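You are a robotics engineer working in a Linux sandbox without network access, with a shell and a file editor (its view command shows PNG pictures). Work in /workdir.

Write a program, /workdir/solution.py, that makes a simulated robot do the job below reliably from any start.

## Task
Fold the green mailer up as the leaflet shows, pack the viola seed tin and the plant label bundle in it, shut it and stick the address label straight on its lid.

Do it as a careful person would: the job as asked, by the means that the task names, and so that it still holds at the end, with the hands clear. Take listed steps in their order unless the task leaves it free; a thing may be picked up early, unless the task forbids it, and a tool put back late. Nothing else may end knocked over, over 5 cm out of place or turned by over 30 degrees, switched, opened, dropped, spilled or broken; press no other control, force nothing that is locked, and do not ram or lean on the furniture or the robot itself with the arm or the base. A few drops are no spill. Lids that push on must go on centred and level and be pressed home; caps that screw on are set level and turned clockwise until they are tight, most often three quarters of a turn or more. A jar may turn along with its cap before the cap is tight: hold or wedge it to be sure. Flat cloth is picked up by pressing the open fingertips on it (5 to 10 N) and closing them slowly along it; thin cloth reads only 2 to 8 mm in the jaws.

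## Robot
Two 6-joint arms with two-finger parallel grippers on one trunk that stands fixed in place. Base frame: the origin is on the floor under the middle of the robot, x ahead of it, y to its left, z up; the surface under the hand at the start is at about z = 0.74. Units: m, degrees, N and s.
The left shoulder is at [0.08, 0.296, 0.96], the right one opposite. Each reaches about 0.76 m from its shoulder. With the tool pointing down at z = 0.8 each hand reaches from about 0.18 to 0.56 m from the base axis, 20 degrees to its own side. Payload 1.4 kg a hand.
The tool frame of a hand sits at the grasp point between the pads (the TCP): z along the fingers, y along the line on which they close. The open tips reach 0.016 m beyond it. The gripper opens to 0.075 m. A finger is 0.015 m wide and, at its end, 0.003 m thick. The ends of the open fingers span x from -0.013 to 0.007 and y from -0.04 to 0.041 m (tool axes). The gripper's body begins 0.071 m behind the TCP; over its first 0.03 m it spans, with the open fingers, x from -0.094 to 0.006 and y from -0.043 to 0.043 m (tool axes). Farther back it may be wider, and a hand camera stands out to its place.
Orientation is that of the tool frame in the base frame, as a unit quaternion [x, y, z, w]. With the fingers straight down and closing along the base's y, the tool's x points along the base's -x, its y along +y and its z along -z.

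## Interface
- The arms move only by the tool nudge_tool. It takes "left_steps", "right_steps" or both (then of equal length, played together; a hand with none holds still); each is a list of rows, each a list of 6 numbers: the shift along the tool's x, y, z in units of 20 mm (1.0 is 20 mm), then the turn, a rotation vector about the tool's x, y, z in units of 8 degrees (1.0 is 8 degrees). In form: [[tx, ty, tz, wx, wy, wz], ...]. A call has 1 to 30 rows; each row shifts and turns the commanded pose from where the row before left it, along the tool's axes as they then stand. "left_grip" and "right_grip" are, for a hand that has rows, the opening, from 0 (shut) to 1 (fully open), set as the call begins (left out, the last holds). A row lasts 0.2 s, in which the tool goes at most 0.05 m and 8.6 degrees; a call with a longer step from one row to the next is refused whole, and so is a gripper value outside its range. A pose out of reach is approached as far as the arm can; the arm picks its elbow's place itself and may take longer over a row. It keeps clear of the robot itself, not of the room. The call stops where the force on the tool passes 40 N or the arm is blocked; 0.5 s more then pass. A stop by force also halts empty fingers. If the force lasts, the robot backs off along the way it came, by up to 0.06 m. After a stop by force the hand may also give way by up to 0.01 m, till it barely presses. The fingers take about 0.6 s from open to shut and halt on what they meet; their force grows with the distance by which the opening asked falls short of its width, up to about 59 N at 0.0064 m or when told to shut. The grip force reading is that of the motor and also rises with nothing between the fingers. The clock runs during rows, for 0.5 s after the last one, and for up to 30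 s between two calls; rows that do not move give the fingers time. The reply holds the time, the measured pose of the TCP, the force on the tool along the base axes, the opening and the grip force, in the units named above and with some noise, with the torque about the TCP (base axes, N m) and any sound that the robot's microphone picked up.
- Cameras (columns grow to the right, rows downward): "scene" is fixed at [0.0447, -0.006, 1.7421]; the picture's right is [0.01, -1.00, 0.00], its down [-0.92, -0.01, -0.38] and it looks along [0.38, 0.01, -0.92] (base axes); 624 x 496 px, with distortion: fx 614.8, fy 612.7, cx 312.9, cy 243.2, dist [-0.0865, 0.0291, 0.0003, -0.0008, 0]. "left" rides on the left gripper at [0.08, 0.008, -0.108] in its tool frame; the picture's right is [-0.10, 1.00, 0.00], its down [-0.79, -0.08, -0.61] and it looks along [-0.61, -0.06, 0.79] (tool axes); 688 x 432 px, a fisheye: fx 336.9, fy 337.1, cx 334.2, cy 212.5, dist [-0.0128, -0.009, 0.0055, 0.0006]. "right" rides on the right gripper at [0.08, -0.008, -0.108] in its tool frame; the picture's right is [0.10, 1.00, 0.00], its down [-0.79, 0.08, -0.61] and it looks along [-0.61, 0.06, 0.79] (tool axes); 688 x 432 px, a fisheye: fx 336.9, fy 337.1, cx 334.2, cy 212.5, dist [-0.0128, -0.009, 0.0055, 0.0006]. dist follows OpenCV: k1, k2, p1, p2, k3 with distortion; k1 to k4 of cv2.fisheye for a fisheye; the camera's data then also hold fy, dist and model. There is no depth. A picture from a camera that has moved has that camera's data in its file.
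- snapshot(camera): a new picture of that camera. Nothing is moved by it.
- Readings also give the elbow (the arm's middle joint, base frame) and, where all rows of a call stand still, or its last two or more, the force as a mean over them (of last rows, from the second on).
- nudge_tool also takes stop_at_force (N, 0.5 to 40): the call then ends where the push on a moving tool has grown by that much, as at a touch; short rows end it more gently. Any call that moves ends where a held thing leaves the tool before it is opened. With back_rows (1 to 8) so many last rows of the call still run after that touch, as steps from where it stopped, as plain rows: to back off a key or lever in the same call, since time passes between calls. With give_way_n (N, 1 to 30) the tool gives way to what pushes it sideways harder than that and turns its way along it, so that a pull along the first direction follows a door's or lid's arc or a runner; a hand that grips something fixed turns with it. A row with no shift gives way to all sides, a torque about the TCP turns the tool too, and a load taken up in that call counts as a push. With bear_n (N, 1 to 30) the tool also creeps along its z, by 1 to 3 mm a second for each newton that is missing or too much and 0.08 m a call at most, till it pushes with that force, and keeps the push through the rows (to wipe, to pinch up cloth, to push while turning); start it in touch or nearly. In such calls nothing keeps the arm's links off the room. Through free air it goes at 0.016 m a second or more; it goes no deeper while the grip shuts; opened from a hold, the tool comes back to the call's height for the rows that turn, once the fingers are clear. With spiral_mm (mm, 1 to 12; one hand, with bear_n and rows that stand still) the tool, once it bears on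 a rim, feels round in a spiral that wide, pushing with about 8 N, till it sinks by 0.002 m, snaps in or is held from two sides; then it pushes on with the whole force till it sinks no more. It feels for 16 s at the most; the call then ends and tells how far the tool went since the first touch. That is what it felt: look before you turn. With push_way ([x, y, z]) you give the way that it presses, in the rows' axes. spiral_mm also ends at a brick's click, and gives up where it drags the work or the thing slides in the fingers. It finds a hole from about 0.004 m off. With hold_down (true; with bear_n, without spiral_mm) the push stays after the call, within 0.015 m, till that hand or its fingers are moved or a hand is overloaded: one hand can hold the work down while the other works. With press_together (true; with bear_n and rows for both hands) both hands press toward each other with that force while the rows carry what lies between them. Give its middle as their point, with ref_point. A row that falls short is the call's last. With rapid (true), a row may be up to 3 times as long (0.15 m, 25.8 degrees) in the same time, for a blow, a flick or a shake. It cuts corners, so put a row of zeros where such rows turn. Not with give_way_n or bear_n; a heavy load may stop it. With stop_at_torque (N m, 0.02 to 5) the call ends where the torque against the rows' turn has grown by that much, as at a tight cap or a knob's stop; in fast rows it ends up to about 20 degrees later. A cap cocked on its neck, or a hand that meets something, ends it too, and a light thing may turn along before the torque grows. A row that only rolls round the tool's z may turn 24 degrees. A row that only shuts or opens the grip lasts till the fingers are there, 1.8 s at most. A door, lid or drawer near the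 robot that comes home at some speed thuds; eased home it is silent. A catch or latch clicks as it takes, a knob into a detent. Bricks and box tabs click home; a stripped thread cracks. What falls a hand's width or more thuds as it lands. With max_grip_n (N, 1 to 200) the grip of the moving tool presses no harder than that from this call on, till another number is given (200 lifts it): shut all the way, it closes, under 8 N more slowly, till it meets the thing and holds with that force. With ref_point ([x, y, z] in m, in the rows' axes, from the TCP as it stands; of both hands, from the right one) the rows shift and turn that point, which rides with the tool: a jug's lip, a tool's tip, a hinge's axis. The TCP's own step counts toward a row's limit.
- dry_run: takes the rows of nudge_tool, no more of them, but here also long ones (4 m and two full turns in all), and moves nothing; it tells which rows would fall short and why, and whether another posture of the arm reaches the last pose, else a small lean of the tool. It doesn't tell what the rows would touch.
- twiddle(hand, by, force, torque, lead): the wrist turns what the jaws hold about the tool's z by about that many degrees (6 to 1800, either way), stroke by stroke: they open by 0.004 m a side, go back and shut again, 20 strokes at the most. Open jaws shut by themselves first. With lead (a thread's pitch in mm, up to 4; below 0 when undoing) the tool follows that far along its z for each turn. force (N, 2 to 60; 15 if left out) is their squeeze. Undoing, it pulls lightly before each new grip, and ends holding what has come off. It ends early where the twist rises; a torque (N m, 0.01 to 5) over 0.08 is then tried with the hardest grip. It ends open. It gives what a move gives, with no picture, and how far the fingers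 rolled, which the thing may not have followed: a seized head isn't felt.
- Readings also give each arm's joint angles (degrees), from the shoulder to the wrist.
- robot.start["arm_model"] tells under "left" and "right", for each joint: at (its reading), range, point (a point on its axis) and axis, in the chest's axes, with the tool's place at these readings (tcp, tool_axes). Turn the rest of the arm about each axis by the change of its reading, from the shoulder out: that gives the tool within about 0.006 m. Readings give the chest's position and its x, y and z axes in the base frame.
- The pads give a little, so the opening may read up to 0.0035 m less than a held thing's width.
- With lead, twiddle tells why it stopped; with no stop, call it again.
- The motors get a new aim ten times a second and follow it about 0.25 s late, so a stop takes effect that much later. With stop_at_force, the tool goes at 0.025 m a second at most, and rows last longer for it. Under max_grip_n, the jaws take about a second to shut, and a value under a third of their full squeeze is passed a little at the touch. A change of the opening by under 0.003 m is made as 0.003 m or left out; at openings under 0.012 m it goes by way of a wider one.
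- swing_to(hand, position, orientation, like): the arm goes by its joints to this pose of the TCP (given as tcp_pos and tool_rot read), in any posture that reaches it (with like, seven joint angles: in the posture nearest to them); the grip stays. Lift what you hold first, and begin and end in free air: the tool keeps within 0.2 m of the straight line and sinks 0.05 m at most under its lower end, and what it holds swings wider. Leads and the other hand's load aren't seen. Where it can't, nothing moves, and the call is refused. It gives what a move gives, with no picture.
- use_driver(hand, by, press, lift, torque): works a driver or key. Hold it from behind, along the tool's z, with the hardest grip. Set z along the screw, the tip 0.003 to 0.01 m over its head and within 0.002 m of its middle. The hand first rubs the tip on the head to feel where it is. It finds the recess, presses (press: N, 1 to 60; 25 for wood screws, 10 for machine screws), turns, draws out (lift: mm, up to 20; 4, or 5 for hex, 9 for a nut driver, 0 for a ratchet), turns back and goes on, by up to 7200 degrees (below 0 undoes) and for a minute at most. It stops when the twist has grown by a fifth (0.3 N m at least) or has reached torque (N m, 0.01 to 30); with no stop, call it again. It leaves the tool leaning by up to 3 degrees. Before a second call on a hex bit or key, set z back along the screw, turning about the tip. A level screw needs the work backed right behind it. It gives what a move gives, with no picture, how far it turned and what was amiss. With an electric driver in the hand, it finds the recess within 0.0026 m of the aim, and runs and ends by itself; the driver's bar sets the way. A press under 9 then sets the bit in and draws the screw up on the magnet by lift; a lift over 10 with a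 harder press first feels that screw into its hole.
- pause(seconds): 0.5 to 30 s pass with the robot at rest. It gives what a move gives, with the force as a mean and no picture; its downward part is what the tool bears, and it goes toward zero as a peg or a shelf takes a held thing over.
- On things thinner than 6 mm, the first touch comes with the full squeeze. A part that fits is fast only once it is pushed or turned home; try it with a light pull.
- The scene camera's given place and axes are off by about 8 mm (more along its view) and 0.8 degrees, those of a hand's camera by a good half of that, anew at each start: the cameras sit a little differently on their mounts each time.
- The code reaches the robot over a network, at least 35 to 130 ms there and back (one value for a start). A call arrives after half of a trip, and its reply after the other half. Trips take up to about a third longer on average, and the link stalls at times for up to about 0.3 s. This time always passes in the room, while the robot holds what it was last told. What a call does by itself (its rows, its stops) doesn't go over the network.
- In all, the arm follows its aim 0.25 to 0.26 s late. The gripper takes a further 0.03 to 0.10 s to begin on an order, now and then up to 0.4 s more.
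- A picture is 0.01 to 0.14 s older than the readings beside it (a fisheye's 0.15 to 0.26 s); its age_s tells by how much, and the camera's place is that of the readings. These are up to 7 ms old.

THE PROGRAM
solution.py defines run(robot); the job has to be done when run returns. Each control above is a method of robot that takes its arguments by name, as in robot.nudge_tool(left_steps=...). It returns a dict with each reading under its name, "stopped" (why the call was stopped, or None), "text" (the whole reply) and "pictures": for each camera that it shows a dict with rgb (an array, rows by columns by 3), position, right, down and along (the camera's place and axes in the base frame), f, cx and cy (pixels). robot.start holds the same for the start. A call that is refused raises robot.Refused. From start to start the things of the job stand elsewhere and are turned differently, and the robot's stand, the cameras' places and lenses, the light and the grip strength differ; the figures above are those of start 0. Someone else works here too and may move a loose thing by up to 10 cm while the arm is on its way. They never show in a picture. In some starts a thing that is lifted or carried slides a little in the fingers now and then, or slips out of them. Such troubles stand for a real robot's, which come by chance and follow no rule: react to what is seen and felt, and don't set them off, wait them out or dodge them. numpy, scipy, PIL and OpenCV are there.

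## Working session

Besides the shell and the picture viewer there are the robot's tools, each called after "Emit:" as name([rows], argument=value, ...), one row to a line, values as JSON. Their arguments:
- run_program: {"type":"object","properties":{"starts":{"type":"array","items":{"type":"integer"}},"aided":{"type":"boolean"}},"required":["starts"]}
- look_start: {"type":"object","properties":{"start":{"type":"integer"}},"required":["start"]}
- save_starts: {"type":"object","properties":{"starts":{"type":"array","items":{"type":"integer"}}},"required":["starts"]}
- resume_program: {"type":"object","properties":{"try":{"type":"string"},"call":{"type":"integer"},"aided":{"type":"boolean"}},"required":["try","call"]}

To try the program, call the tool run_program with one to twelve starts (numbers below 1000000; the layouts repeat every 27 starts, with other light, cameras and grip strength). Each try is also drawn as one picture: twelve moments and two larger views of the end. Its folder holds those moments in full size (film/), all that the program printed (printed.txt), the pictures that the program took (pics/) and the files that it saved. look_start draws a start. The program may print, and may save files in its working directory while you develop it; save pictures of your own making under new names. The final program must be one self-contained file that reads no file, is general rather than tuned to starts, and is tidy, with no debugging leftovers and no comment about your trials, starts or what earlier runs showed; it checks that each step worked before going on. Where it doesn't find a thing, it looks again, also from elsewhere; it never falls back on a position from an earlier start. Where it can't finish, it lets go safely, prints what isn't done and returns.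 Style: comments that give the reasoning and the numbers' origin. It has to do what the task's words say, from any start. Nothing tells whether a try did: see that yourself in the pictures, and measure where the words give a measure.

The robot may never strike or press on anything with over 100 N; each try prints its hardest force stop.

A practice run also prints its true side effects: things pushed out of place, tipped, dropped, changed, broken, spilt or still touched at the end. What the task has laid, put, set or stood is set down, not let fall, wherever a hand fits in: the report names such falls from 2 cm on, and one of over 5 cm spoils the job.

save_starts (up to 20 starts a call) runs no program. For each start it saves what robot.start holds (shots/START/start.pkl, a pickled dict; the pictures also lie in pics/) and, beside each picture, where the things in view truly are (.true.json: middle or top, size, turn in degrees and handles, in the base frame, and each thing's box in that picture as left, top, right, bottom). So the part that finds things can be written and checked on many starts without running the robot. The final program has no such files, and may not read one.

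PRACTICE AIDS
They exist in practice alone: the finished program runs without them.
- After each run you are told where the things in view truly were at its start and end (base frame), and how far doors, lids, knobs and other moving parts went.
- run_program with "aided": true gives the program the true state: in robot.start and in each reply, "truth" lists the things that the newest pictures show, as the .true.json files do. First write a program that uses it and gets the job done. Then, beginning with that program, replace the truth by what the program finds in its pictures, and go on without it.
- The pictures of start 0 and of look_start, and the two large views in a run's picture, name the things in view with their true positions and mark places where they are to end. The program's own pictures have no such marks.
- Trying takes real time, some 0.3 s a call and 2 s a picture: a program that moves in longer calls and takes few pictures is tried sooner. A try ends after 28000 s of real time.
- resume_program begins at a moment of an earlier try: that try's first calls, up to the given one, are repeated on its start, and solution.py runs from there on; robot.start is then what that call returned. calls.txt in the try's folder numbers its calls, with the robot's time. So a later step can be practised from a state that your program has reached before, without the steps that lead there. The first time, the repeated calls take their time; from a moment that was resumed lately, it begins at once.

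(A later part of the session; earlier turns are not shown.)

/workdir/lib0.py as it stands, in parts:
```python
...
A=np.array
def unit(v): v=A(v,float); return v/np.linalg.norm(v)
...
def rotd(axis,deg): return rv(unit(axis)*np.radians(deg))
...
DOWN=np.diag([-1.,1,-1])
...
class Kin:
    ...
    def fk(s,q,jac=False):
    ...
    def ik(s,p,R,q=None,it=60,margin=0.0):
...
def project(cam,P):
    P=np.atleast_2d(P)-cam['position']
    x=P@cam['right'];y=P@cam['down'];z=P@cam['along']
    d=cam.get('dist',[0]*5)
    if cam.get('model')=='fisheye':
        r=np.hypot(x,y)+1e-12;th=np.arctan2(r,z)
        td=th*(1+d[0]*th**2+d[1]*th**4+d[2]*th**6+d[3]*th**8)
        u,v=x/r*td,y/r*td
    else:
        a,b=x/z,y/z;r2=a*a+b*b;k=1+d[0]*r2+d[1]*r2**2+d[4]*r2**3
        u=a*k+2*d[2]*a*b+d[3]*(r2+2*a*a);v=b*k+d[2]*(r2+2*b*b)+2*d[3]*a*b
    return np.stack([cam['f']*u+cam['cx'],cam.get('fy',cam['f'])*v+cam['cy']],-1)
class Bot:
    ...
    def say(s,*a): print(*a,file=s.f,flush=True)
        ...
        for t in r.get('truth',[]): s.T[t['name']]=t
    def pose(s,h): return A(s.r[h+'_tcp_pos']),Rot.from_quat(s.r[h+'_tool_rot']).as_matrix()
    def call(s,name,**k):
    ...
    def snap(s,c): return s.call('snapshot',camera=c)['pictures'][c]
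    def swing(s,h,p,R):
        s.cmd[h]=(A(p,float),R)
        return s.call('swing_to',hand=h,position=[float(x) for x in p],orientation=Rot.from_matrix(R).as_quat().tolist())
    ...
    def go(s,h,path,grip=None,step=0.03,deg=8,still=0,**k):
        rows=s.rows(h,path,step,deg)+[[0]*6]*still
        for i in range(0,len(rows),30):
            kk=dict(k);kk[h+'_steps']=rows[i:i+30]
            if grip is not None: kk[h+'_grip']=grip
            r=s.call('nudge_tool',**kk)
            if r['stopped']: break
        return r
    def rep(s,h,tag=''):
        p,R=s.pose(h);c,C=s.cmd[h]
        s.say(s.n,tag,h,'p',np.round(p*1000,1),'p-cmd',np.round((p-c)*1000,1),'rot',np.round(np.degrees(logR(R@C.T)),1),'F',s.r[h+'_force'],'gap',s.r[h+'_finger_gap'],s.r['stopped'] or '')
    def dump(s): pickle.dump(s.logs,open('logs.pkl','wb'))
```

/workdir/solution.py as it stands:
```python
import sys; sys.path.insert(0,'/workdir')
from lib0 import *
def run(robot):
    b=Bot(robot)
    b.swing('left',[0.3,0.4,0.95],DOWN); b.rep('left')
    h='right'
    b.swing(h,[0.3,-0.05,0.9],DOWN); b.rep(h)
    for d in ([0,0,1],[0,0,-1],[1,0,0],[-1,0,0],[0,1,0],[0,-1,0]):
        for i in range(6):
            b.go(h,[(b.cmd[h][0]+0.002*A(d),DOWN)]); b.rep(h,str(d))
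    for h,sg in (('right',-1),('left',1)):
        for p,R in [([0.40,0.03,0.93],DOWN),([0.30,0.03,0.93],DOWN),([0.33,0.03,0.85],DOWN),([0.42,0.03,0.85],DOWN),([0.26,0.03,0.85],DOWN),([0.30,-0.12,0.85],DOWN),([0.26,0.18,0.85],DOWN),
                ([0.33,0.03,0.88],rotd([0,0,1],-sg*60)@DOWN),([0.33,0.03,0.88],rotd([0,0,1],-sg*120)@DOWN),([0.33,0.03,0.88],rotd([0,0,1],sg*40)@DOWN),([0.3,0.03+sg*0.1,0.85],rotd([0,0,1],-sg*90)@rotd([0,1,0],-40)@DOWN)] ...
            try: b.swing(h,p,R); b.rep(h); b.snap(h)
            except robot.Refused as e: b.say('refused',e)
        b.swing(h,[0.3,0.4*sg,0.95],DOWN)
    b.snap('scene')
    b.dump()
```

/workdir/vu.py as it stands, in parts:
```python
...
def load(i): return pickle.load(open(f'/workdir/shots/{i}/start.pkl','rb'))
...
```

Emit:
run_program(starts=[0], aided=true)

```text
start 0: the program ran to its end; ended at 64 s after 83 calls; force stops 0; side effects: none; picture: runs/004_start0/film.png
truly, at the start (base frame, m): green mailer middle [0.262, 0.03, 0.741], turned -84.0 degrees; viola seed tin middle [0.348, 0.322, 0.748], turned -77.0 degrees; green mailer inside top [0.266, 0.03, 0.743], turned -84.0 degrees; plant label bundle middle [0.457, 0.369, 0.748], turned -151.0 degrees; address label middle [0.477, -0.25, 0.815], turned -65.0 degrees; green mailer right outer wall middle [0.276, -0.094, 0.741], turned to -0.0 degrees (shut 90.0, open 0.0); green mailer right back ear middle [0.357, -0.074, 0.741], turned to 0.0 degrees (shut 90.0, open 0.0); green mailer back wall middle [0.346, 0.039, 0.741], turned to -0.0 degrees (shut 90.0, open 0.0); green mailer right wall top middle [0.279, -0.127, 0.741], turned to 0.0 degrees (shut 90.0, open 0.0); green mailer left back ear middle [0.332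, 0.151, 0.741], turned to 0.0 degrees (shut 90.0, open 0.0); green mailer right front ear middle [0.192, -0.092, 0.741], turned to -0.0 degrees (shut 90.0, open 0.0); green mailer front wall middle [0.179, 0.02, 0.741], turned to 0.0 degrees (shut 90.0, open 0.0); green mailer left lid wing middle [0.417, 0.151, 0.741], turned to 0.0 degrees (shut 90.0, open 0.0); green mailer left inner wall middle [0.242, 0.22, 0.741], turned to 0.0 degrees (shut 90.0, open 0.0); green mailer right inner wall middle [0.283, -0.16, 0.741], turned to 0.0 degrees (shut 90.0, open 0.0); green mailer left wall top middle [0.245, 0.186, 0.741], turned to 0.0 degrees (shut 90.0, open 0.0)
truly, at the end (base frame, m): green mailer middle [0.262, 0.03, 0.741], turned -84.0 degrees; viola seed tin middle [0.348, 0.322, 0.748], turned -77.0 degrees; green mailer inside top [0.266, 0.03, 0.743], turned -84.0 degrees; plant label bundle middle [0.457, 0.369, 0.748], turned -151.0 degrees; address label middle [0.477, -0.25, 0.815], turned -65.0 degrees; cover card middle [0.308, 0.535, 0.751], turned -89.0 degrees; pink blotter middle [0.223, 0.535, 0.751], turned -91.0 degrees; batten rest middle [0.356, 0.535, 0.744], turned -90.0 degrees; blue blotter middle [0.393, 0.535, 0.751], turned -89.0 degrees; green mailer left inner wall middle [0.242, 0.22, 0.741], turned to 0.0 degrees (shut 90.0, open 0.0); cover card middle [0.478, 0.535, 0.751], turned -91.0 degrees; green mailer left wall top middle [0.245, 0.186, 0.741], turned to 0.0 degrees (shut 90.0, open 0.0); green mailer right inner wall middle [0.283, -0.16, 0.741], turned to 0.0 degrees (shut 90.0, open 0.0); label feeder middle [0.513, -0.233, 0.777], turned -65.0 degrees; green mailer left back ear middle [0.332, 0.151, 0.741],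 turned to 0.0 degrees (shut 90.0, open 0.0); green mailer left outer wall middle [0.249, 0.153, 0.741], turned to -0.0 degrees (shut 90.0, open 0.0)
truly, parts that move: green mailer right outer wall turns from 90 (shut) to 0 (open) degrees: -0 at the start, -0 to -0 on the way, -0 at the end; green mailer right back ear turns from 90 (shut) to 0 (open) degrees: 0 at the start, 0 to 0 on the way, 0 at the end; green mailer back wall turns from 90 (shut) to 0 (open) degrees: -0 at the start, -0 to -0 on the way, -0 at the end; green mailer right wall top turns from 90 (shut) to 0 (open) degrees: 0 at the start, 0 to 0 on the way, 0 at the end; green mailer left back ear turns from 90 (shut) to 0 (open) degrees: 0 at the start, 0 to 0 on the way, 0 at the end; green mailer right front ear turns from 90 (shut) to 0 (open) degrees: -0 at the start, -0 to -0 on the way, -0 at the end; green mailer front wall turns from 90 (shut) to 0 (open) degrees: 0 at the start, 0 to 0 on the way, 0 at the end; green mailer left lid wing turns from 90 (shut) to 0 (open) degrees: 0 at the start, 0 to 0 on the way, 0 at the end
```

```bash
cd /workdir; cut -c1-130 runs/004_start0/log.txt; ls runs/004_start0/pics/*.png | tr '\n' ' '
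```

```text
1  left p [302.  400.3 949.1] p-cmd [ 2.   0.3 -0.9] rot [0.1 0.1 0.3] F [0.2, -0.6, 0.0] gap 0.075 
2  right p [300.3 -48.8 906.2] p-cmd [0.3 1.2 6.2] rot [ 0.3 -0.7 -0.1] F [0.9, 1.3, 0.5] gap 0.075 
3 [0, 0, 1] right p [300.2 -49.6 906.2] p-cmd [0.2 0.4 4.2] rot [ 0.1 -0.6 -0.1] F [0.0, -0.5, 0.7] gap 0.075 
4 [0, 0, 1] right p [300.1 -49.8 906.3] p-cmd [0.1 0.2 2.3] rot [ 0.1 -0.6 -0.1] F [-0.3, 0.6, -0.2] gap 0.075 
5 [0, 0, 1] right p [299.8 -49.9 906.5] p-cmd [-0.2  0.1  0.5] rot [ 0.1 -0.6 -0.1] F [0.1, -0.7, 0.0] gap 0.075 
6 [0, 0, 1] right p [299.8 -50.  907. ] p-cmd [-0.2  0.  -1. ] rot [ 0.1 -0.6 -0.1] F [-0.7, -1.4, -1.0] gap 0.075 
7 [0, 0, 1] right p [300.  -49.5 908.5] p-cmd [ 0.   0.5 -1.5] rot [ 0.1 -0.6 -0.1] F [-1.4, -0.5, -1.3] gap 0.075 
8 [0, 0, 1] right p [300.6 -49.3 910.3] p-cmd [ 0.6  0.7 -1.7] rot [ 0.1 -0.6 -0.1] F [-1.0, -0.5, -0.3] gap 0.075 
9 [0, 0, -1] right p [300.9 -49.1 910.2] p-cmd [0.9 0.9 0.2] rot [ 0.2 -0.6 -0.1] F [-0.8, -0.4, 0.0] gap 0.075 
10 [0, 0, -1] right p [301.  -48.9 910. ] p-cmd [1.  1.1 2. ] rot [ 0.2 -0.7 -0.1] F [0.0, 0.1, 0.6] gap 0.075 
11 [0, 0, -1] right p [301.3 -48.8 909.8] p-cmd [1.3 1.2 3.8] rot [ 0.2 -0.7 -0.1] F [-1.1, 0.1, -0.5] gap 0.075 
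12 [0, 0, -1] right p [299.7 -49.7 908.2] p-cmd [-0.3  0.3  4.2] rot [ 0.  -0.6 -0.1] F [0.2, 0.6, 1.0] gap 0.075 
13 [0, 0, -1] right p [299.9 -49.6 907.1] p-cmd [-0.1  0.4  5.1] rot [ 0.1 -0.6 -0.1] F [0.2, 1.1, 1.0] gap 0.075 
14 [0, 0, -1] right p [300.3 -49.4 905.8] p-cmd [0.3 0.6 5.8] rot [ 0.1 -0.6 -0.1] F [-0.7, 0.3, 0.2] gap 0.075 
15 [1, 0, 0] right p [300.6 -50.3 905.2] p-cmd [-1.4 -0.3  5.2] rot [ 0.  -0.5  0. ] F [-0.4, 0.1, 0.0] gap 0.075 
16 [1, 0, 0] right p [301.2 -52.  902.6] p-cmd [-2.8 -2.   2.6] rot [-0.3 -0.1  0. ] F [-1.1, -2.4, -0.3] gap 0.075 
17 [1, 0, 0] right p [302.5 -51.8 901.5] p-cmd [-3.5 -1.8  1.5] rot [-0.3  0.   0. ] F [-1.6, -0.8, -0.2] gap 0.075 
18 [1, 0, 0] right p [305.1 -50.9 902.8] p-cmd [-2.9 -0.9  2.8] rot [-0.2 -0.2  0. ] F [-2.9, -2.5, 0.4] gap 0.075 
19 [1, 0, 0] right p [306.7 -51.5 901.9] p-cmd [-3.3 -1.5  1.9] rot [-0.2 -0.3 -0.1] F [-1.0, -0.6, -0.3] gap 0.075 
20 [1, 0, 0] right p [309.4 -51.  901.9] p-cmd [-2.6 -1.   1.9] rot [-0.1 -0.5 -0.1] F [-2.1, -1.2, 0.6] gap 0.075 
21 [-1, 0, 0] right p [309.3 -50.3 902.1] p-cmd [-0.7 -0.3  2.1] rot [ 0.  -0.5  0. ] F [0.3, -0.4, 0.4] gap 0.075 
22 [-1, 0, 0] right p [309.2 -50.2 902.1] p-cmd [ 1.2 -0.2  2.1] rot [ 0.  -0.5  0. ] F [0.2, 0.6, 0.5] gap 0.075 
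23 [-1, 0, 0] right p [307.5 -50.5 901.5] p-cmd [ 1.5 -0.5  1.5] rot [-0.1 -0.3  0.1] F [0.7, 0.3, 0.4] gap 0.075 
24 [-1, 0, 0] right p [305.1 -51.9 899.7] p-cmd [ 1.1 -1.9 -0.3] rot [-0.5  0.1  0.2] F [1.0, 0.2, 1.1] gap 0.075 
25 [-1, 0, 0] right p [303.4 -52.7 898. ] p-cmd [ 1.4 -2.7 -2. ] rot [-0.7  0.5  0.2] F [1.4, 1.7, 0.7] gap 0.075 
26 [-1, 0, 0] right p [300.1 -53.5 895.9] p-cmd [ 0.1 -3.5 -4.1] rot [-1.1  0.8  0.2] F [1.4, 1.6, -0.2] gap 0.075 
27 [0, 1, 0] right p [298.8 -52.6 895.5] p-cmd [-1.2 -4.6 -4.5] rot [-1.1  0.8  0.2] F [1.2, 0.2, 0.1] gap 0.075 
28 [0, 1, 0] right p [298.2 -52.  895.9] p-cmd [-1.8 -6.  -4.1] rot [-1.1  0.9  0.2] F [-0.3, -0.9, -0.3] gap 0.075 
29 [0, 1, 0] right p [297.8 -50.2 896.4] p-cmd [-2.2 -6.2 -3.6] rot [-1.   0.8  0.2] F [-0.9, -1.4, -0.9] gap 0.075 
30 [0, 1, 0] right p [299.1 -46.5 898.3] p-cmd [-0.9 -4.5 -1.7] rot [-0.6  0.3  0.3] F [0.0, -1.2, -1.1] gap 0.075 
31 [0, 1, 0] right p [299.5 -44.7 899.3] p-cmd [-0.5 -4.7 -0.7] rot [-0.5  0.1  0.2] F [-0.9, -1.4, -0.4] gap 0.075 
32 [0, 1, 0] right p [300.1 -41.9 901.2] p-cmd [ 0.1 -3.9  1.2] rot [-0.1 -0.2  0.2] F [-2.2, -2.4, -0.4] gap 0.075 
33 [0, -1, 0] right p [301.1 -41.9 901.3] p-cmd [ 1.1 -1.9  1.3] rot [ 0.  -0.3  0.2] F [-0.6, -1.7, 0.3] gap 0.075 
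34 [0, -1, 0] right p [301.9 -42.8 901.7] p-cmd [ 1.9 -0.8  1.7] rot [ 0.  -0.5  0. ] F [2.0, 1.9, 0.9] gap 0.075 
35 [0, -1, 0] right p [301.1 -44.1 900.5] p-cmd [ 1.1 -0.1  0.5] rot [-0.2 -0.2  0. ] F [0.2, 0.2, 1.0] gap 0.075 
36 [0, -1, 0] right p [299.4 -45.8 898.9] p-cmd [-0.6  0.2 -1.1] rot [-0.5  0.1  0. ] F [0.6, -0.1, 0.9] gap 0.075 
37 [0, -1, 0] right p [298.9 -47.5 898. ] p-cmd [-1.1  0.5 -2. ] rot [-0.7  0.3  0. ] F [0.6, 1.1, 0.1] gap 0.075 
38 [0, -1, 0] right p [298.2 -49.8 896. ] p-cmd [-1.8  0.2 -4. ] rot [-0.9  0.6 -0.1] F [1.2, 2.5, 0.5] gap 0.075 
refused it found no way there; nothing moved
39  right p [301.5  28.7 932.7] p-cmd [ 1.5 -1.3  2.7] rot [ 0.5 -0.7  0.3] F [-2.6, -3.0, -2.0] gap 0.075 
41  right p [329.5  31.4 855.1] p-cmd [-0.5  1.4  5.1] rot [ 0.2 -0.3 -0.1] F [-0.2, 0.5, 0.9] gap 0.075 
43  right p [437.3  46.4 854.8] p-cmd [17.3 16.4  4.8] rot [ 4.  -5.3 -0.1] F [-2.7, -1.3, 1.0] gap 0.075 
45  right p [258.6  24.7 843.1] p-cmd [-1.4 -5.3 -6.9] rot [-2.2  1.6  0.2] F [2.4, 1.8, 0.0] gap 0.075 
47  right p [ 299.9 -120.7  846.8] p-cmd [-0.1 -0.7 -3.2] rot [-0.8  0.5 -0.2] F [1.5, 2.1, -0.5] gap 0.075 
refused it found no way there; nothing moved
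49  right p [332.2  31.5 883.6] p-cmd [2.2 1.5 3.6] rot [ 1.  -1.  -0.4] F [-1.6, -3.0, -0.4] gap 0.075 
51  right p [330.   26.4 874.9] p-cmd [ 0.  -3.6 -5.1] rot [-1.1  0.5 -0.6] F [-1.1, -0.6, 0.6] gap 0.075 
53  right p [326.5  30.4 874.3] p-cmd [-3.5  0.4 -5.7] rot [-0.9  0.7  0.5] F [2.2, 2.0, 0.4] gap 0.075 
55  right p [298.6 -70.2 846.4] p-cmd [-1.4 -0.2 -3.6] rot [-0.8  0.9 -0.3] F [1.8, 2.0, 0.8] gap 0.075 
58  left p [398.4  26.8 935. ] p-cmd [-1.6 -3.2  5. ] rot [-0.9 -0.7 -0.8] F [-4.3, 2.6, -0.6] gap 0.075 
60  left p [301.5  29.6 927.5] p-cmd [ 1.5 -0.4 -2.5] rot [-0.1  0.5 -0.2] F [2.7, -2.5, 0.8] gap 0.075 
62  left p [329.3  27.  855. ] p-cmd [-0.7 -3.   5. ] rot [-0.5  0.   0.1] F [0.2, -0.8, 1.0] gap 0.075 
64  left p [418.5  26.8 854.4] p-cmd [-1.5 -3.2  4.4] rot [-0.6 -0.2  0.1] F [-4.6, 1.6, -0.7] gap 0.075 
66  left p [260.7  29.6 847.6] p-cmd [ 0.7 -0.4 -2.4] rot [ 0.2  0.8 -0.3] F [1.3, -2.5, -0.1] gap 0.075 
68  left p [ 301.1 -119.2  855.4] p-cmd [1.1 0.8 5.4] rot [-0.8  0.1 -0.2] F [-1.8, 4.0, -0.8] gap 0.075 
70  left p [260.2 177.2 849.6] p-cmd [ 0.2 -2.8 -0.4] rot [0.  0.7 0.1] F [1.8, -1.2, -0.3] gap 0.075 
72  left p [330.   30.1 881.9] p-cmd [0.  0.1 1.9] rot [-0.6 -0.3  0.7] F [-2.6, 2.9, 0.0] gap 0.075 
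74  left p [330.3  30.8 876.2] p-cmd [ 0.3  0.8 -3.8] rot [0.6 0.5 0.8] F [0.8, -1.0, -1.2] gap 0.075 
76  left p [327.2  29.3 875.9] p-cmd [-2.8 -0.7 -4.1] rot [ 0.3  0.7 -0.7] F [0.1, 0.2, -0.3] gap 0.075 
78  left p [300.1 129.8 848.6] p-cmd [ 0.1 -0.2 -1.4] rot [ 0.6  0.5 -0.1] F [1.8, -0.5, -0.7] gap 0.075 
runs/004_start0/pics/000_left.png runs/004_start0/pics/000_right.png runs/004_start0/pics/000_scene.png runs/004_start0/pics/046_right.png runs/004_start0/pics/049_right.png runs/004_start0/pics/051_right.png runs/004_start0/pics/053_right.png runs/004_start0/pics/055_right.png runs/004_start0/pics/059_right.png runs/004_start0/pics/061_right.png runs/004_start0/pics/063_right.png runs/004_start0/pics/065_right.png runs/004_start0/pics/069_left.png runs/004_start0/pics/071_left.png runs/004_start0/pics/073_left.png runs/004_start0/pics/076_left.png runs/004_start0/pics/078_left.png runs/004_start0/pics/080_left.png runs/004_start0/pics/083_left.png runs/004_start0/pics/085_left.png runs/004_start0/pics/087_left.png runs/004_start0/pics/089_left.png runs/004_start0/pics/092_left.png runs/004_start0/pics/094_scene.png 
```

```bash
cd /workdir; cat > dev.py <<'E'
import sys; sys.path.insert(0,'/workdir')
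from lib0 import *
def pics(run):
    L=pickle.load(open(f'/workdir/runs/{run}/logs.pkl','rb')); out=[]
    for i,l in enumerate(L):
        if l[0]=='snapshot':
            c=l[1]['camera']; out.append((i+1,c,l[2]['pictures'][c],l[4]))
    return out
def rect(cam,T,ur=(-0.14,0.30),vr=(-0.25,0.25),res=0.0004,z=0.003):
    u=np.arange(ur[1],ur[0],-res);v=np.arange(vr[1],vr[0],-res)
    U,V=np.meshgrid(u,v,indexing='ij');P=np.stack([U.ravel(),V.ravel(),np.full(U.size,z)],1)@T[1].T+T[0]
    px=project(cam,P).astype(np.float32).reshape(*U.shape,2)
    return cv2.remap(cam['rgb'],px[...,0],px[...,1],cv2.INTER_CUBIC)
def save(im,f='/workdir/v/a.png'): cv2.imwrite(f,im[...,::-1])
def tile(ims,cols):
    h=max(i.shape[0] for i in ims);w=max(i.shape[1] for i in ims)
    ims=[np.pad(i,((0,h-i.shape[0]),(0,w-i.shape[1]),(0,0))) for i in ims]
    while len(ims)%cols: ims.append(np.zeros((h,w,3),np.uint8))
    return np.vstack([np.hstack(ims[i:i+cols]) for i in range(0,len(ims),cols)])
E
python3 - <<'E'
from dev import *
P=pics('004_start0')
T=(A([0.262,0.030,0.740]),rotd([0,0,1],6.3))
save(tile([rect(p[2],T,res=0.0012) for p in P],5))
E
```

```text
(no output)
```

View /workdir/v/a.png

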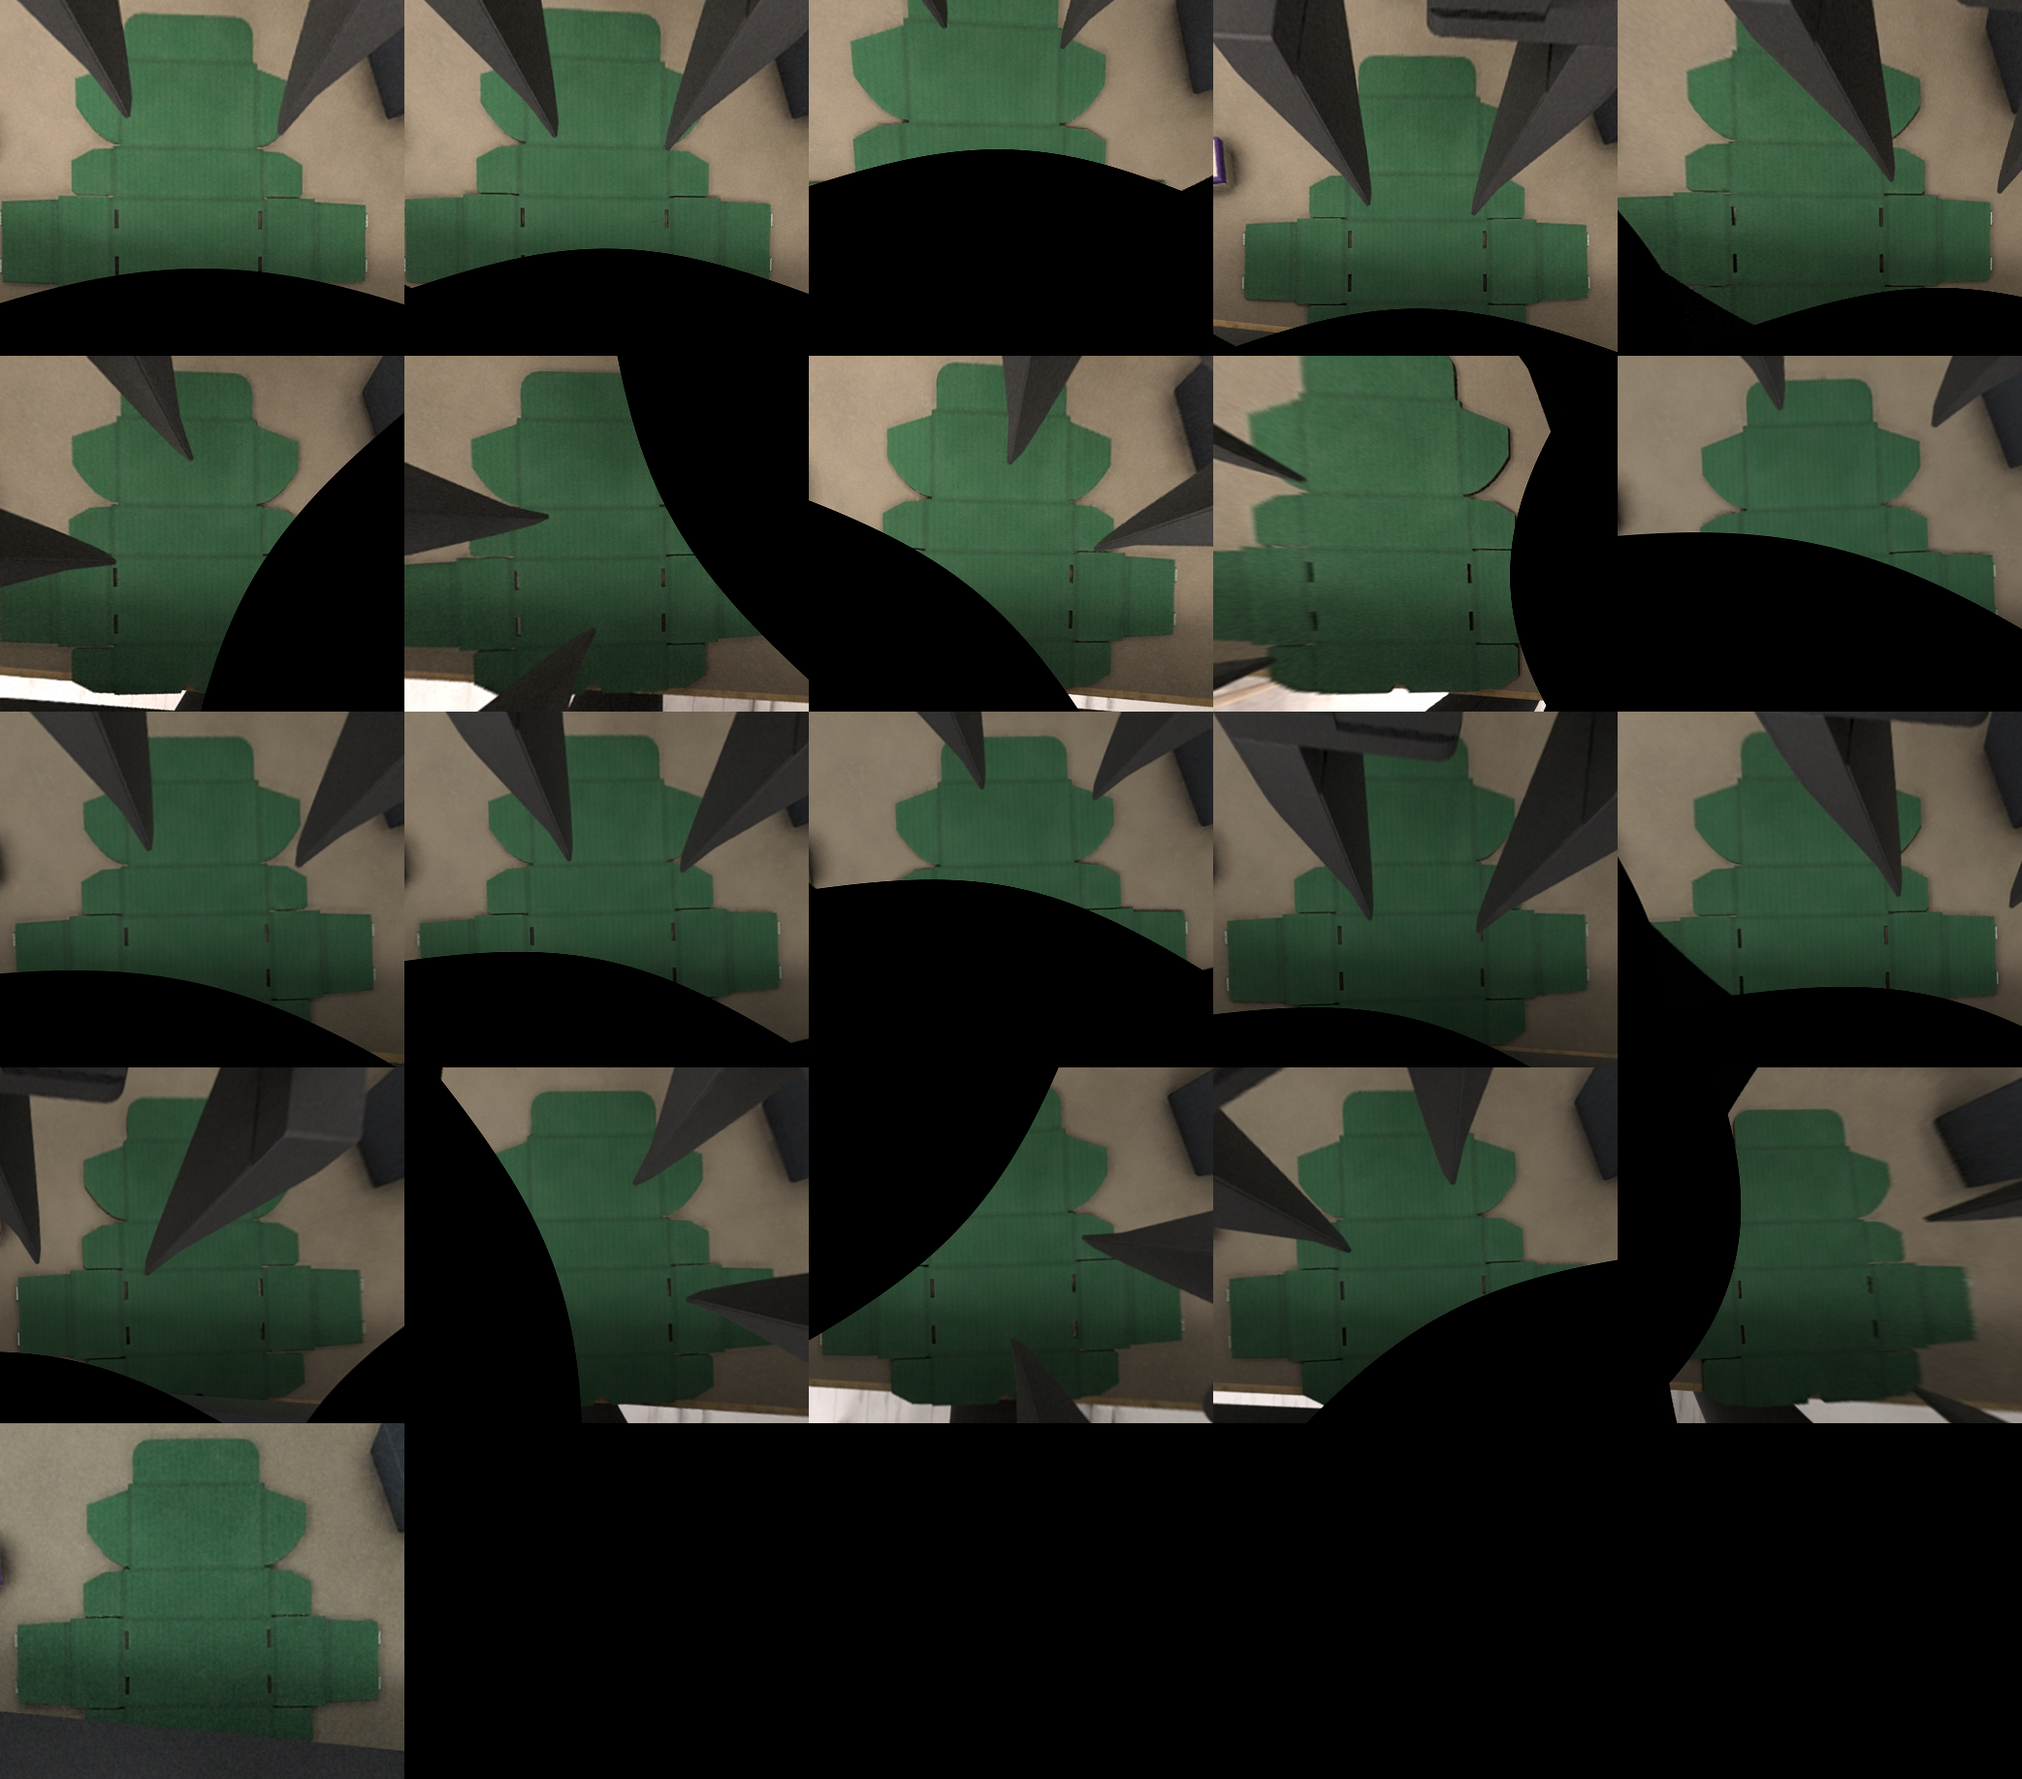

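```bash
cd /workdir; cat > fit0.py <<'E'
from dev import *
from scipy.ndimage import map_coordinates, gaussian_filter
HALF=A([(272.6,0),(272.6,60),(268,72),(256,77),(220,77),(218,82),(211,82),(190,135),(165,135),(135,115),(118,90),(110,90),(110,112),(94,137),(56,137),(53,137),(53,161),(49,161),(49,220),(-49,220),(-49,161),(-53,161),(-53,137),(-56,137),(-94,137),(-110,112),(-110,90),(-114,90),(-114,12)])/1000
def samples(half,step=0.004):
    P=[];N=[]
    for sg in (1,-1):
        for a,b in zip(half[:-1],half[1:]):
            d=b-a;L=np.linalg.norm(d)
            if L<0.008: continue
            n=A([d[1],-d[0]])/L
            for t in np.arange(0.003,L-0.002,step):
                p=a+d*t/L;P.append([p[0],sg*p[1],0.0025]);N.append([n[0],sg*n[1],0])
    return A(P),A(N)
def green(rgb):
    f=gaussian_filter(rgb.astype(np.float32),(0.6,0.6,0))
    return (f[...,1]-f[...,0])/(f[...,1]+f[...,0]+8)
def moved(cam,x,c0):
    R=rv(x[3:]);c=dict(cam)
    c['position']=c0+R@(cam['position']-c0)+x[:3]
    for k in('right','down','along'): c[k]=R@cam[k]
    return c
def fit(cam,T,half=HALF,radii=(40,30,20,12,8,5,3,3)):
    G=green(cam['rgb']);V=cam['rgb'].astype(np.float32).mean(2)
    P,N=samples(half);P=P@T[1].T+T[0];N=N@T[1].T
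    c0=cam['position'].copy();x=np.zeros(6)
    for it,rad in enumerate(radii):
        c=moved(cam,x,c0);px=project(c,P);n=project(c,P+0.001*N)-px
        t=project(c,P+0.001*np.cross([0,0,1],N))-px;t/=np.linalg.norm(t,axis=1)[:,None]
        n=n-t*(n*t).sum(1)[:,None];n/=np.linalg.norm(n,axis=1)[:,None]
        s=np.arange(-rad-4,rad+4.1,0.5);q=px[:,None]+n[:,None]*s[None,:,None]
        g=map_coordinates(G,[q[...,1],q[...,0]],order=1,cval=np.nan);v=map_coordinates(V,[q[...,1],q[...,0]],order=1,cval=0)
        d=g[:,:-4]-g[:,4:];d=np.nan_to_num(d)[:,6:-6];ss=s[8:-8]
        k=np.argmax(d*(1-0.3*np.abs(ss)/rad),1);i=np.arange(len(k))
        ok=(d[i,k]>0.08)&(v[i,k+16]>v[i,k]*1.15)&(g[i,k+16]<-0.03)
        km=np.clip(k,2,d.shape[1]-3);w=np.stack([d[i,km+j] for j in range(-2,3)],1).clip(1e-6)**2
        off=ss[km]+(w@np.arange(-2,3))/w.sum(1)*0.5
        J=np.stack([((project(moved(cam,x+1e-5*e,c0),P)-px)*n).sum(1)/1e-5 for e in np.eye(6)],1)
        dx=np.zeros(6);pr=np.diag(1/A([.02,.02,.02,.08,.08,.08])**2)*(1+rad**2/4)
        for _ in range(8):
            r=off-J@dx;W=ok/(1+(r/(rad/5+0.2))**2)
            dx=np.linalg.solve(J.T@(J*W[:,None])+pr,J.T@(W*off)-pr@x)
        x+=dx
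    return moved(cam,x,c0),x,ok.sum(),np.median(np.abs(r[ok]))
if __name__=='__main__':
    Pc=pics('004_start0');T=(A([0.262,0.030,0.740]),rotd([0,0,1],6.3));acc=[]
    for n,h,cam,r in Pc:
        c,x,k,e=fit(cam,T)
        if h!='scene':
            p=A(r[h+'_tcp_pos']);dp=x[:3]+(rv(x[3:])-np.eye(3))@(p-cam['position'])
            print(n,h,k,round(e,2),'cam',np.round(x[:3]*1000,1),'rot',np.round(np.degrees(x[3:]),1),'tcp',np.round(dp*1000,1),np.round(r[h+'_joint angles']))
        im=rect(c,T,ur=(-0.125,0.285),vr=(-0.235,0.235),res=0.0003).astype(np.float32)
        im[im.sum(2)<20]=np.nan
        g=green(np.nan_to_num(im));bad=(np.abs(g+0.0)<0.035)&(np.nan_to_num(im).mean(2)<90);bad=cv2.morphologyEx(bad.astype(np.uint8),cv2.MORPH_OPEN,np.ones((15,15)))>0
        im[bad]=np.nan;acc.append(im[:,:im.shape[1]//2]);acc.append(im[:,::-1][:,:im.shape[1]//2])
    m=np.nan_to_num(np.nanmedian(acc,0));m=(m*1.5).clip(0,255).astype(np.uint8).copy()
    for u in range(-120,290,20):
        y=int((285-u)/0.3);cv2.line(m,(0,y),(12,y),(255,0,0));cv2.putText(m,str(u),(14,y+4),0,0.4,(0,0,0))
    for v in range(0,240,20):
        x=int((235-v)/0.3);cv2.line(m,(x,0),(x,12),(255,0,0));cv2.putText(m,str(v),(x-10,24),0,0.4,(0,0,0))
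    for p in HALF*1000: cv2.circle(m,(int((235-p[1])/0.3),int((285-p[0])/0.3)),2,(255,0,0),-1)
    save(m)
E
python3 fit0.py 2>&1 | grep -v -i warn
```

```text
40 right 236 0.46 cam [ 3.7 -2.8 -4.6] rot [-2.5  0.4 -0.2] tcp [ 3.1 -7.7 -5.5] [49. 37.  0. 66. 76. 90. 49.]
42 right 211 0.51 cam [ 2.3 -4.5 -4. ] rot [-2.5  0.7  0.2] tcp [ 0.9 -9.  -5.2] [47. 45.  0. 70. 64. 90. 47.]
44 right 160 0.48 cam [-12.  -12.  -20.4] rot [-5.   3.4 -0. ] tcp [-18.3 -21.1 -26.3] [40. 72.  0. 18. 83. 90. 40.]
46 right 218 0.52 cam [14.4  6.3  5.8] rot [-0.4 -1.5 -0.1] tcp [17.2  5.5  7.8] [53. 37.  0. 87. 59. 90. 53.]
48 right 185 0.58 cam [ 3.4 -2.3 -0.1] rot [-1.9  1.2 -0.1] tcp [ 1.1 -6.1 -1.9] [ 32.  22.   0. 110.  49.  90.  33.]
50 right 175 0.54 cam [ 3.5 -6.6 -3.4] rot [-2.   0.4 -0.2] tcp [  3.1 -10.4  -6.1] [52. 48.  0. 59. 72. 90. -8.]
52 right 179 0.48 cam [ 3.3 -8.9 -5.6] rot [-2.1  0.5 -0.6] tcp [  2.9 -12.5  -7.4] [ 56.  42.   0.  71.  68.  90. -64.]
54 right 217 0.56 cam [ -0.4  -0.7 -10.7] rot [-3.3  0.2  0.3] tcp [-0.7 -6.5 -8.2] [45. 38.  0. 77. 65. 90. 85.]
56 right 223 0.48 cam [ 3.6 -4.  -4.6] rot [-1.7  1.8  0.4] tcp [ 1.6 -5.1 -8.2] [ 34.   8.   0. 133.  16.  58. -49.]
59 left 186 0.58 cam [-4.8  7.7 -5.6] rot [-2.2 -1.5 -2.5] tcp [-2.7  0.1 -2.8] [36. 48.  0. 47. 84. 90. 35.]
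61 left 242 0.55 cam [ 2.6  5.5 -2.1] rot [-1.7 -0.4 -2.1] tcp [ 3.  -0.5 -1.1] [43. 28.  0. 82. 71. 90. 43.]
63 left 208 0.56 cam [ 1.3 -0.3 -2.2] rot [-1.1 -0.4 -2. ] tcp [ 1.7 -5.1 -1.5] [41. 36.  0. 86. 58. 90. 41.]
65 left 170 0.54 cam [-1.9 10.4 -4.6] rot [-2.7 -1.5 -2.4] tcp [ 0.3  1.8 -1.9] [34. 54.  0. 55. 71. 90. 34.]
67 left 199 0.58 cam [ 4.   5.7 -2.6] rot [-1.7 -0.1 -2. ] tcp [ 3.7 -0.3 -2.2] [ 48.  27.   0. 102.  52.  90.  47.]
69 left 168 0.52 cam [ 2.8  5.7 -3.4] rot [-1.7 -0.3 -1.9] tcp [ 3.  -0.  -2.6] [56. 62.  0. 40. 78. 90. 55.]
71 left 236 0.53 cam [ 3.6  4.4 -3.6] rot [-1.8 -1.  -2.2] tcp [ 5.  -2.1 -1.9] [ 26.   9.   0. 126.  46.  90.  27.]
73 left 171 0.52 cam [ 0.4 -3.  -5.1] rot [-1.5 -1.  -1.6] tcp [ 0.1 -6.7 -2.5] [ 46.  36.   0.  80.  64.  90. -13.]
75 left 151 0.58 cam [-7.8 -6.5 -4.2] rot [-1.4 -1.2 -1.4] tcp [-7.2 -7.9 -3.5] [ 51.  31.   0.  89.  61.  90. -68.]
77 left 207 0.51 cam [-5.1  2.7 -3.4] rot [-0.9 -0.9 -2.4] tcp [-1.5 -1.7 -2.9] [39. 29.  0. 92. 60. 90. 78.]
79 left 188 0.15 cam [-1.9 -8.3  5.7] rot [-0.5 -2.9 -1.2] tcp [-3.  -8.4  6.3] [ 22.   3.   0. 136.  24.  54. -62.]
```

View /workdir/v/a.png

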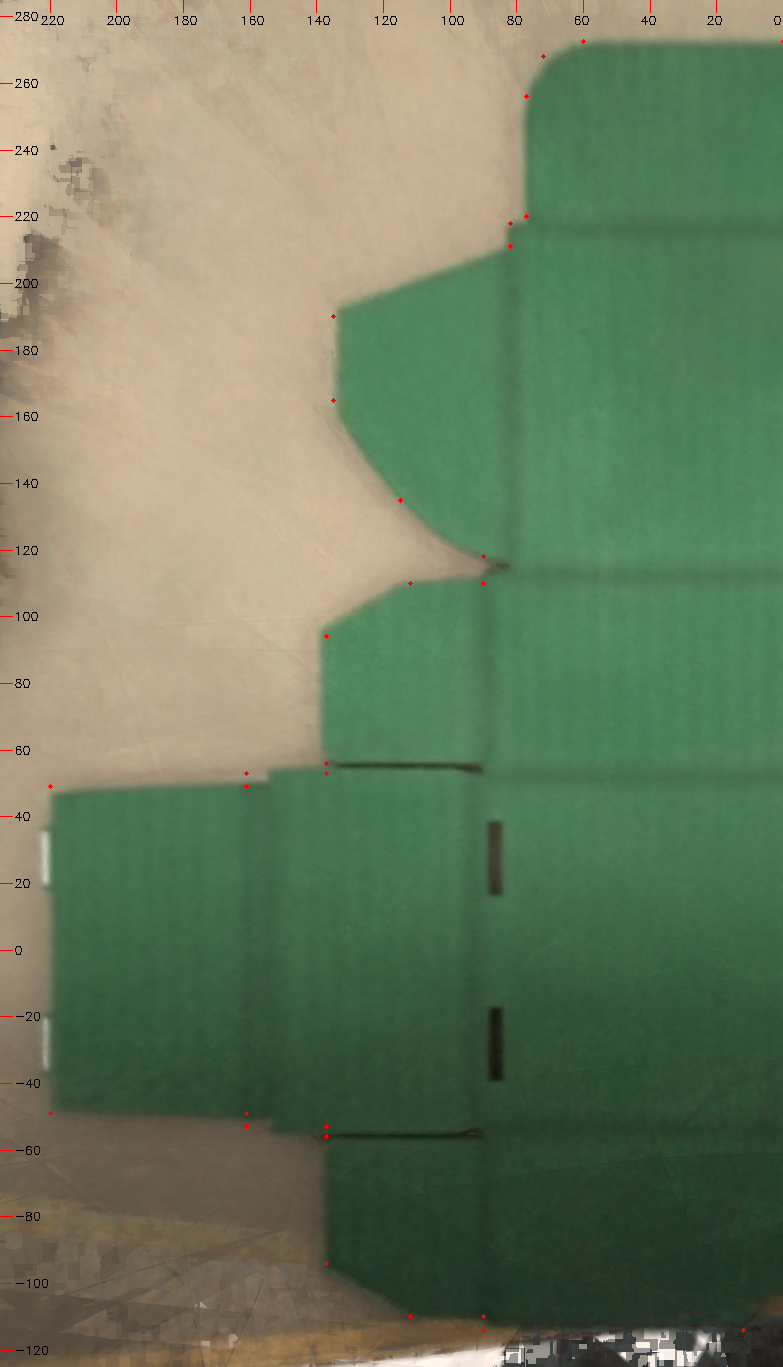

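```bash
cd /workdir; python3 - <<'E'
from dev import *
s=pickle.load(open('shots/0/start.pkl','rb'))
K=Kin(s['arm_model']['right'])
print(K.fk(K.q0)[0])
# reach for tilts outward (about the horizontal normal to the arm plane), z=0.76 and 0.82 and 0.92
for z in (0.76,0.82,0.92):
  for roll in (0,90):
    o=[]
    for tilt in (-40,-30,-20,-10,0,15,30,45,60,90):
        ok=[]
        q=None
        for r in np.arange(0.12,0.8,0.01):
            R=rotd([0,1,0],-tilt)@rotd([0,0,1],roll)@DOWN
            q,e=K.ik(A([0.06+r,-0.3,z]),R,np.radians([0,40,80,50,90,-roll]),margin=0.03)
            if e<1e-3: ok.append(r)
        o.append(f'{tilt}:{ok[0]:.2f}-{ok[-1]:.2f}' if ok else f'{tilt}:-')
    print(z,roll,*o)
E
cat > exp/e3.py <<'E'
import sys; sys.path.insert(0,'/workdir')
from lib0 import *
def run(robot):
    b=Bot(robot); rng=np.random.default_rng(0)
    K={h:Kin(robot.start['arm_model'][h]) for h in('left','right')}
    m=b.T['green mailer'];c=A(m['centre']);M=rotd([0,0,1],m['yaw']+90)
    b.swing('left',[0.3,0.4,0.95],DOWN)
    for h,sg in (('right',-1),('left',1)):
        n=0
        while n<12:
            p=c+M@[rng.uniform(-0.03,0.1),rng.uniform(-0.1,0.1),rng.uniform(0.05,0.14)]
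            R=rotd([0,0,1],-sg*rng.uniform(-20,110))@rotd([1,0,0],rng.uniform(-30,30))@rotd([0,1,0],rng.uniform(-15,25))@DOWN
            q,e=K[h].ik(p,R,margin=0.08)
            if e>1e-3 or q[2]<0.5: continue
            try: b.swing(h,p,R)
            except robot.Refused as e: b.say('refused',e); continue
            n+=1
            for k in range(3):
                d=unit(rng.normal(size=3))*0.015
                b.go(h,[(p+d,R),(p,R)],still=1); b.rep(h); b.snap(h)
        b.swing(h,[0.3,0.4*sg,0.95],DOWN)
    # views of the left gripper from the right camera
    b.swing('right',[0.33,-0.10,0.86],rotd([0,0,1],90)@rotd([0,1,0],-25)@DOWN)
    for g in (1,0):
        for yaw in (0,-90):
            b.swing('left',[0.33,0.09,0.82],rotd([0,0,1],yaw)@DOWN); b.go('left',[],grip=g,still=4); b.snap('right'); b.snap('left')
    b.dump()
E
cp exp/e3.py solution.py
```

```text
[ 0.2746 -0.0222  0.9568]
0.76 0 -40:0.12-0.30 -30:0.12-0.35 -20:0.12-0.40 -10:0.12-0.44 0:0.12-0.49 15:0.13-0.55 30:0.19-0.61 45:0.26-0.67 60:0.32-0.72 90:0.59-0.75
0.76 90 -40:0.12-0.32 -30:0.12-0.38 -20:0.12-0.43 -10:0.12-0.49 0:0.12-0.53 15:0.16-0.59 30:0.23-0.65 45:0.27-0.70 60:0.12-0.73 90:0.12-0.73
0.82 0 -40:0.12-0.27 -30:0.12-0.32 -20:0.12-0.38 -10:0.12-0.43 0:0.12-0.48 15:0.12-0.54 30:0.13-0.61 45:0.23-0.67 60:0.30-0.72 90:0.56-0.76
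0.82 90 -40:0.12-0.28 -30:0.12-0.35 -20:0.12-0.41 -10:0.12-0.47 0:0.12-0.52 15:0.12-0.58 30:0.20-0.65 45:0.27-0.70 60:0.32-0.74 90:0.12-0.75
0.92 0 -40:0.12-0.15 -30:0.12-0.22 -20:0.12-0.30 -10:0.12-0.37 0:0.12-0.43 15:0.12-0.51 30:0.12-0.58 45:0.12-0.65 60:0.18-0.70 90:0.44-0.77
0.92 90 -40:- -30:0.12-0.21 -20:0.12-0.31 -10:0.12-0.40 0:0.12-0.47 15:0.12-0.56 30:0.12-0.62 45:0.12-0.68 60:0.13-0.73 90:0.12-0.77
```

Emit:
run_program(starts=[18], aided=true)

```text
start 18: the program ran to its end; ended at 139 s after 188 calls; force stops 0; side effects: none; picture: runs/005_start18/film.png
truly, at the start (base frame, m): green mailer middle [0.361, 0.026, 0.741], turned -80.0 degrees; viola seed tin middle [0.336, 0.333, 0.748], turned -84.0 degrees; green mailer inside top [0.365, 0.027, 0.743], turned -80.0 degrees; plant label bundle middle [0.573, 0.271, 0.748], turned 88.0 degrees; address label middle [0.583, -0.3, 0.815], turned -84.0 degrees; green mailer left inner wall middle [0.327, 0.214, 0.741], turned to 0.0 degrees (shut 90.0, open 0.0); green mailer left wall top middle [0.333, 0.182, 0.741], turned to 0.0 degrees (shut 90.0, open 0.0); green mailer left outer wall middle [0.339, 0.148, 0.741], turned to -0.0 degrees (shut 90.0, open 0.0); green mailer left front ear middle [0.259, 0.123, 0.741], turned to -0.0 degrees (shut 90.0, open 0.0); green mailer left back ear middle [0.422, 0.152, 0.741], turned to 0.0 degrees (shut 90.0, open 0.0); green mailer right front ear middle [0.3, -0.1, 0.741], turned to -0.0 degrees (shut 90.0, open 0.0); green mailer front wall middle [0.278, 0.011, 0.741], turned to 0.0 degrees (shut 90.0, open 0.0); green mailer right outer wall middle [0.383, -0.096, 0.741], turned to -0.0 degrees (shut 90.0, open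 0.0); green mailer right wall top middle [0.389, -0.129, 0.741], turned to 0.0 degrees (shut 90.0, open 0.0); green mailer right inner wall middle [0.395, -0.162, 0.741], turned to 0.0 degrees (shut 90.0, open 0.0); green mailer left lid wing middle [0.506, 0.158, 0.741], turned to 0.0 degrees (shut 90.0, open 0.0)
truly, at the end (base frame, m): green mailer middle [0.361, 0.026, 0.741], turned -80.0 degrees; viola seed tin middle [0.336, 0.333, 0.748], turned -84.0 degrees; green mailer inside top [0.365, 0.027, 0.743], turned -80.0 degrees; plant label bundle middle [0.573, 0.271, 0.748], turned 88.0 degrees; address label middle [0.583, -0.3, 0.815], turned -84.0 degrees; green mailer left outer wall middle [0.339, 0.148, 0.741], turned to -0.0 degrees (shut 90.0, open 0.0); green mailer left front ear middle [0.259, 0.123, 0.741], turned to -0.0 degrees (shut 90.0, open 0.0); green mailer left wall top middle [0.333, 0.182, 0.741], turned to 0.0 degrees (shut 90.0, open 0.0); green mailer front wall middle [0.278, 0.011, 0.741], turned to 0.0 degrees (shut 90.0, open 0.0); green mailer right front ear middle [0.3, -0.1, 0.741], turned to -0.0 degrees (shut 90.0, open 0.0); green mailer right outer wall middle [0.383, -0.096, 0.741], turned to -0.0 degrees (shut 90.0, open 0.0); green mailer left back ear middle [0.422, 0.152, 0.741], turned to 0.0 degrees (shut 90.0, open 0.0); green mailer right wall top middle [0.389, -0.129, 0.741], turned to 0.0 degrees (shut 90.0, open 0.0); green mailer back wall middle [0.444, 0.041, 0.741], turned to -0.0 degrees (shut 90.0, open 0.0); green mailer left inner wall middle [0.327, 0.214, 0.741], turned to 0.0 degrees (shut 90.0, open 0.0); green mailer right inner wall middle [0.395, -0.162, 0.741], turned to 0.0 degrees (shut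 90.0, open 0.0)
truly, parts that move: green mailer left inner wall turns from 90 (shut) to 0 (open) degrees: 0 at the start, 0 to 0 on the way, 0 at the end; green mailer left wall top turns from 90 (shut) to 0 (open) degrees: 0 at the start, 0 to 0 on the way, 0 at the end; green mailer left outer wall turns from 90 (shut) to 0 (open) degrees: -0 at the start, -0 to -0 on the way, -0 at the end; green mailer left front ear turns from 90 (shut) to 0 (open) degrees: -0 at the start, -0 to -0 on the way, -0 at the end; green mailer left back ear turns from 90 (shut) to 0 (open) degrees: 0 at the start, 0 to 0 on the way, 0 at the end; green mailer right front ear turns from 90 (shut) to 0 (open) degrees: -0 at the start, -0 to -0 on the way, -0 at the end; green mailer front wall turns from 90 (shut) to 0 (open) degrees: 0 at the start, 0 to 0 on the way, 0 at the end; green mailer right outer wall turns from 90 (shut) to 0 (open) degrees: -0 at the start, -0 to -0 on the way, -0 at the end
```

```bash
cd /workdir; python3 - <<'E'
from dev import *
P=pics('005_start18')
save(tile([p[2]['rgb'] for p in (P[-8],P[-6],P[-4],P[-2],P[-7],P[-1])],2))
E
```

```text
(no output)
```

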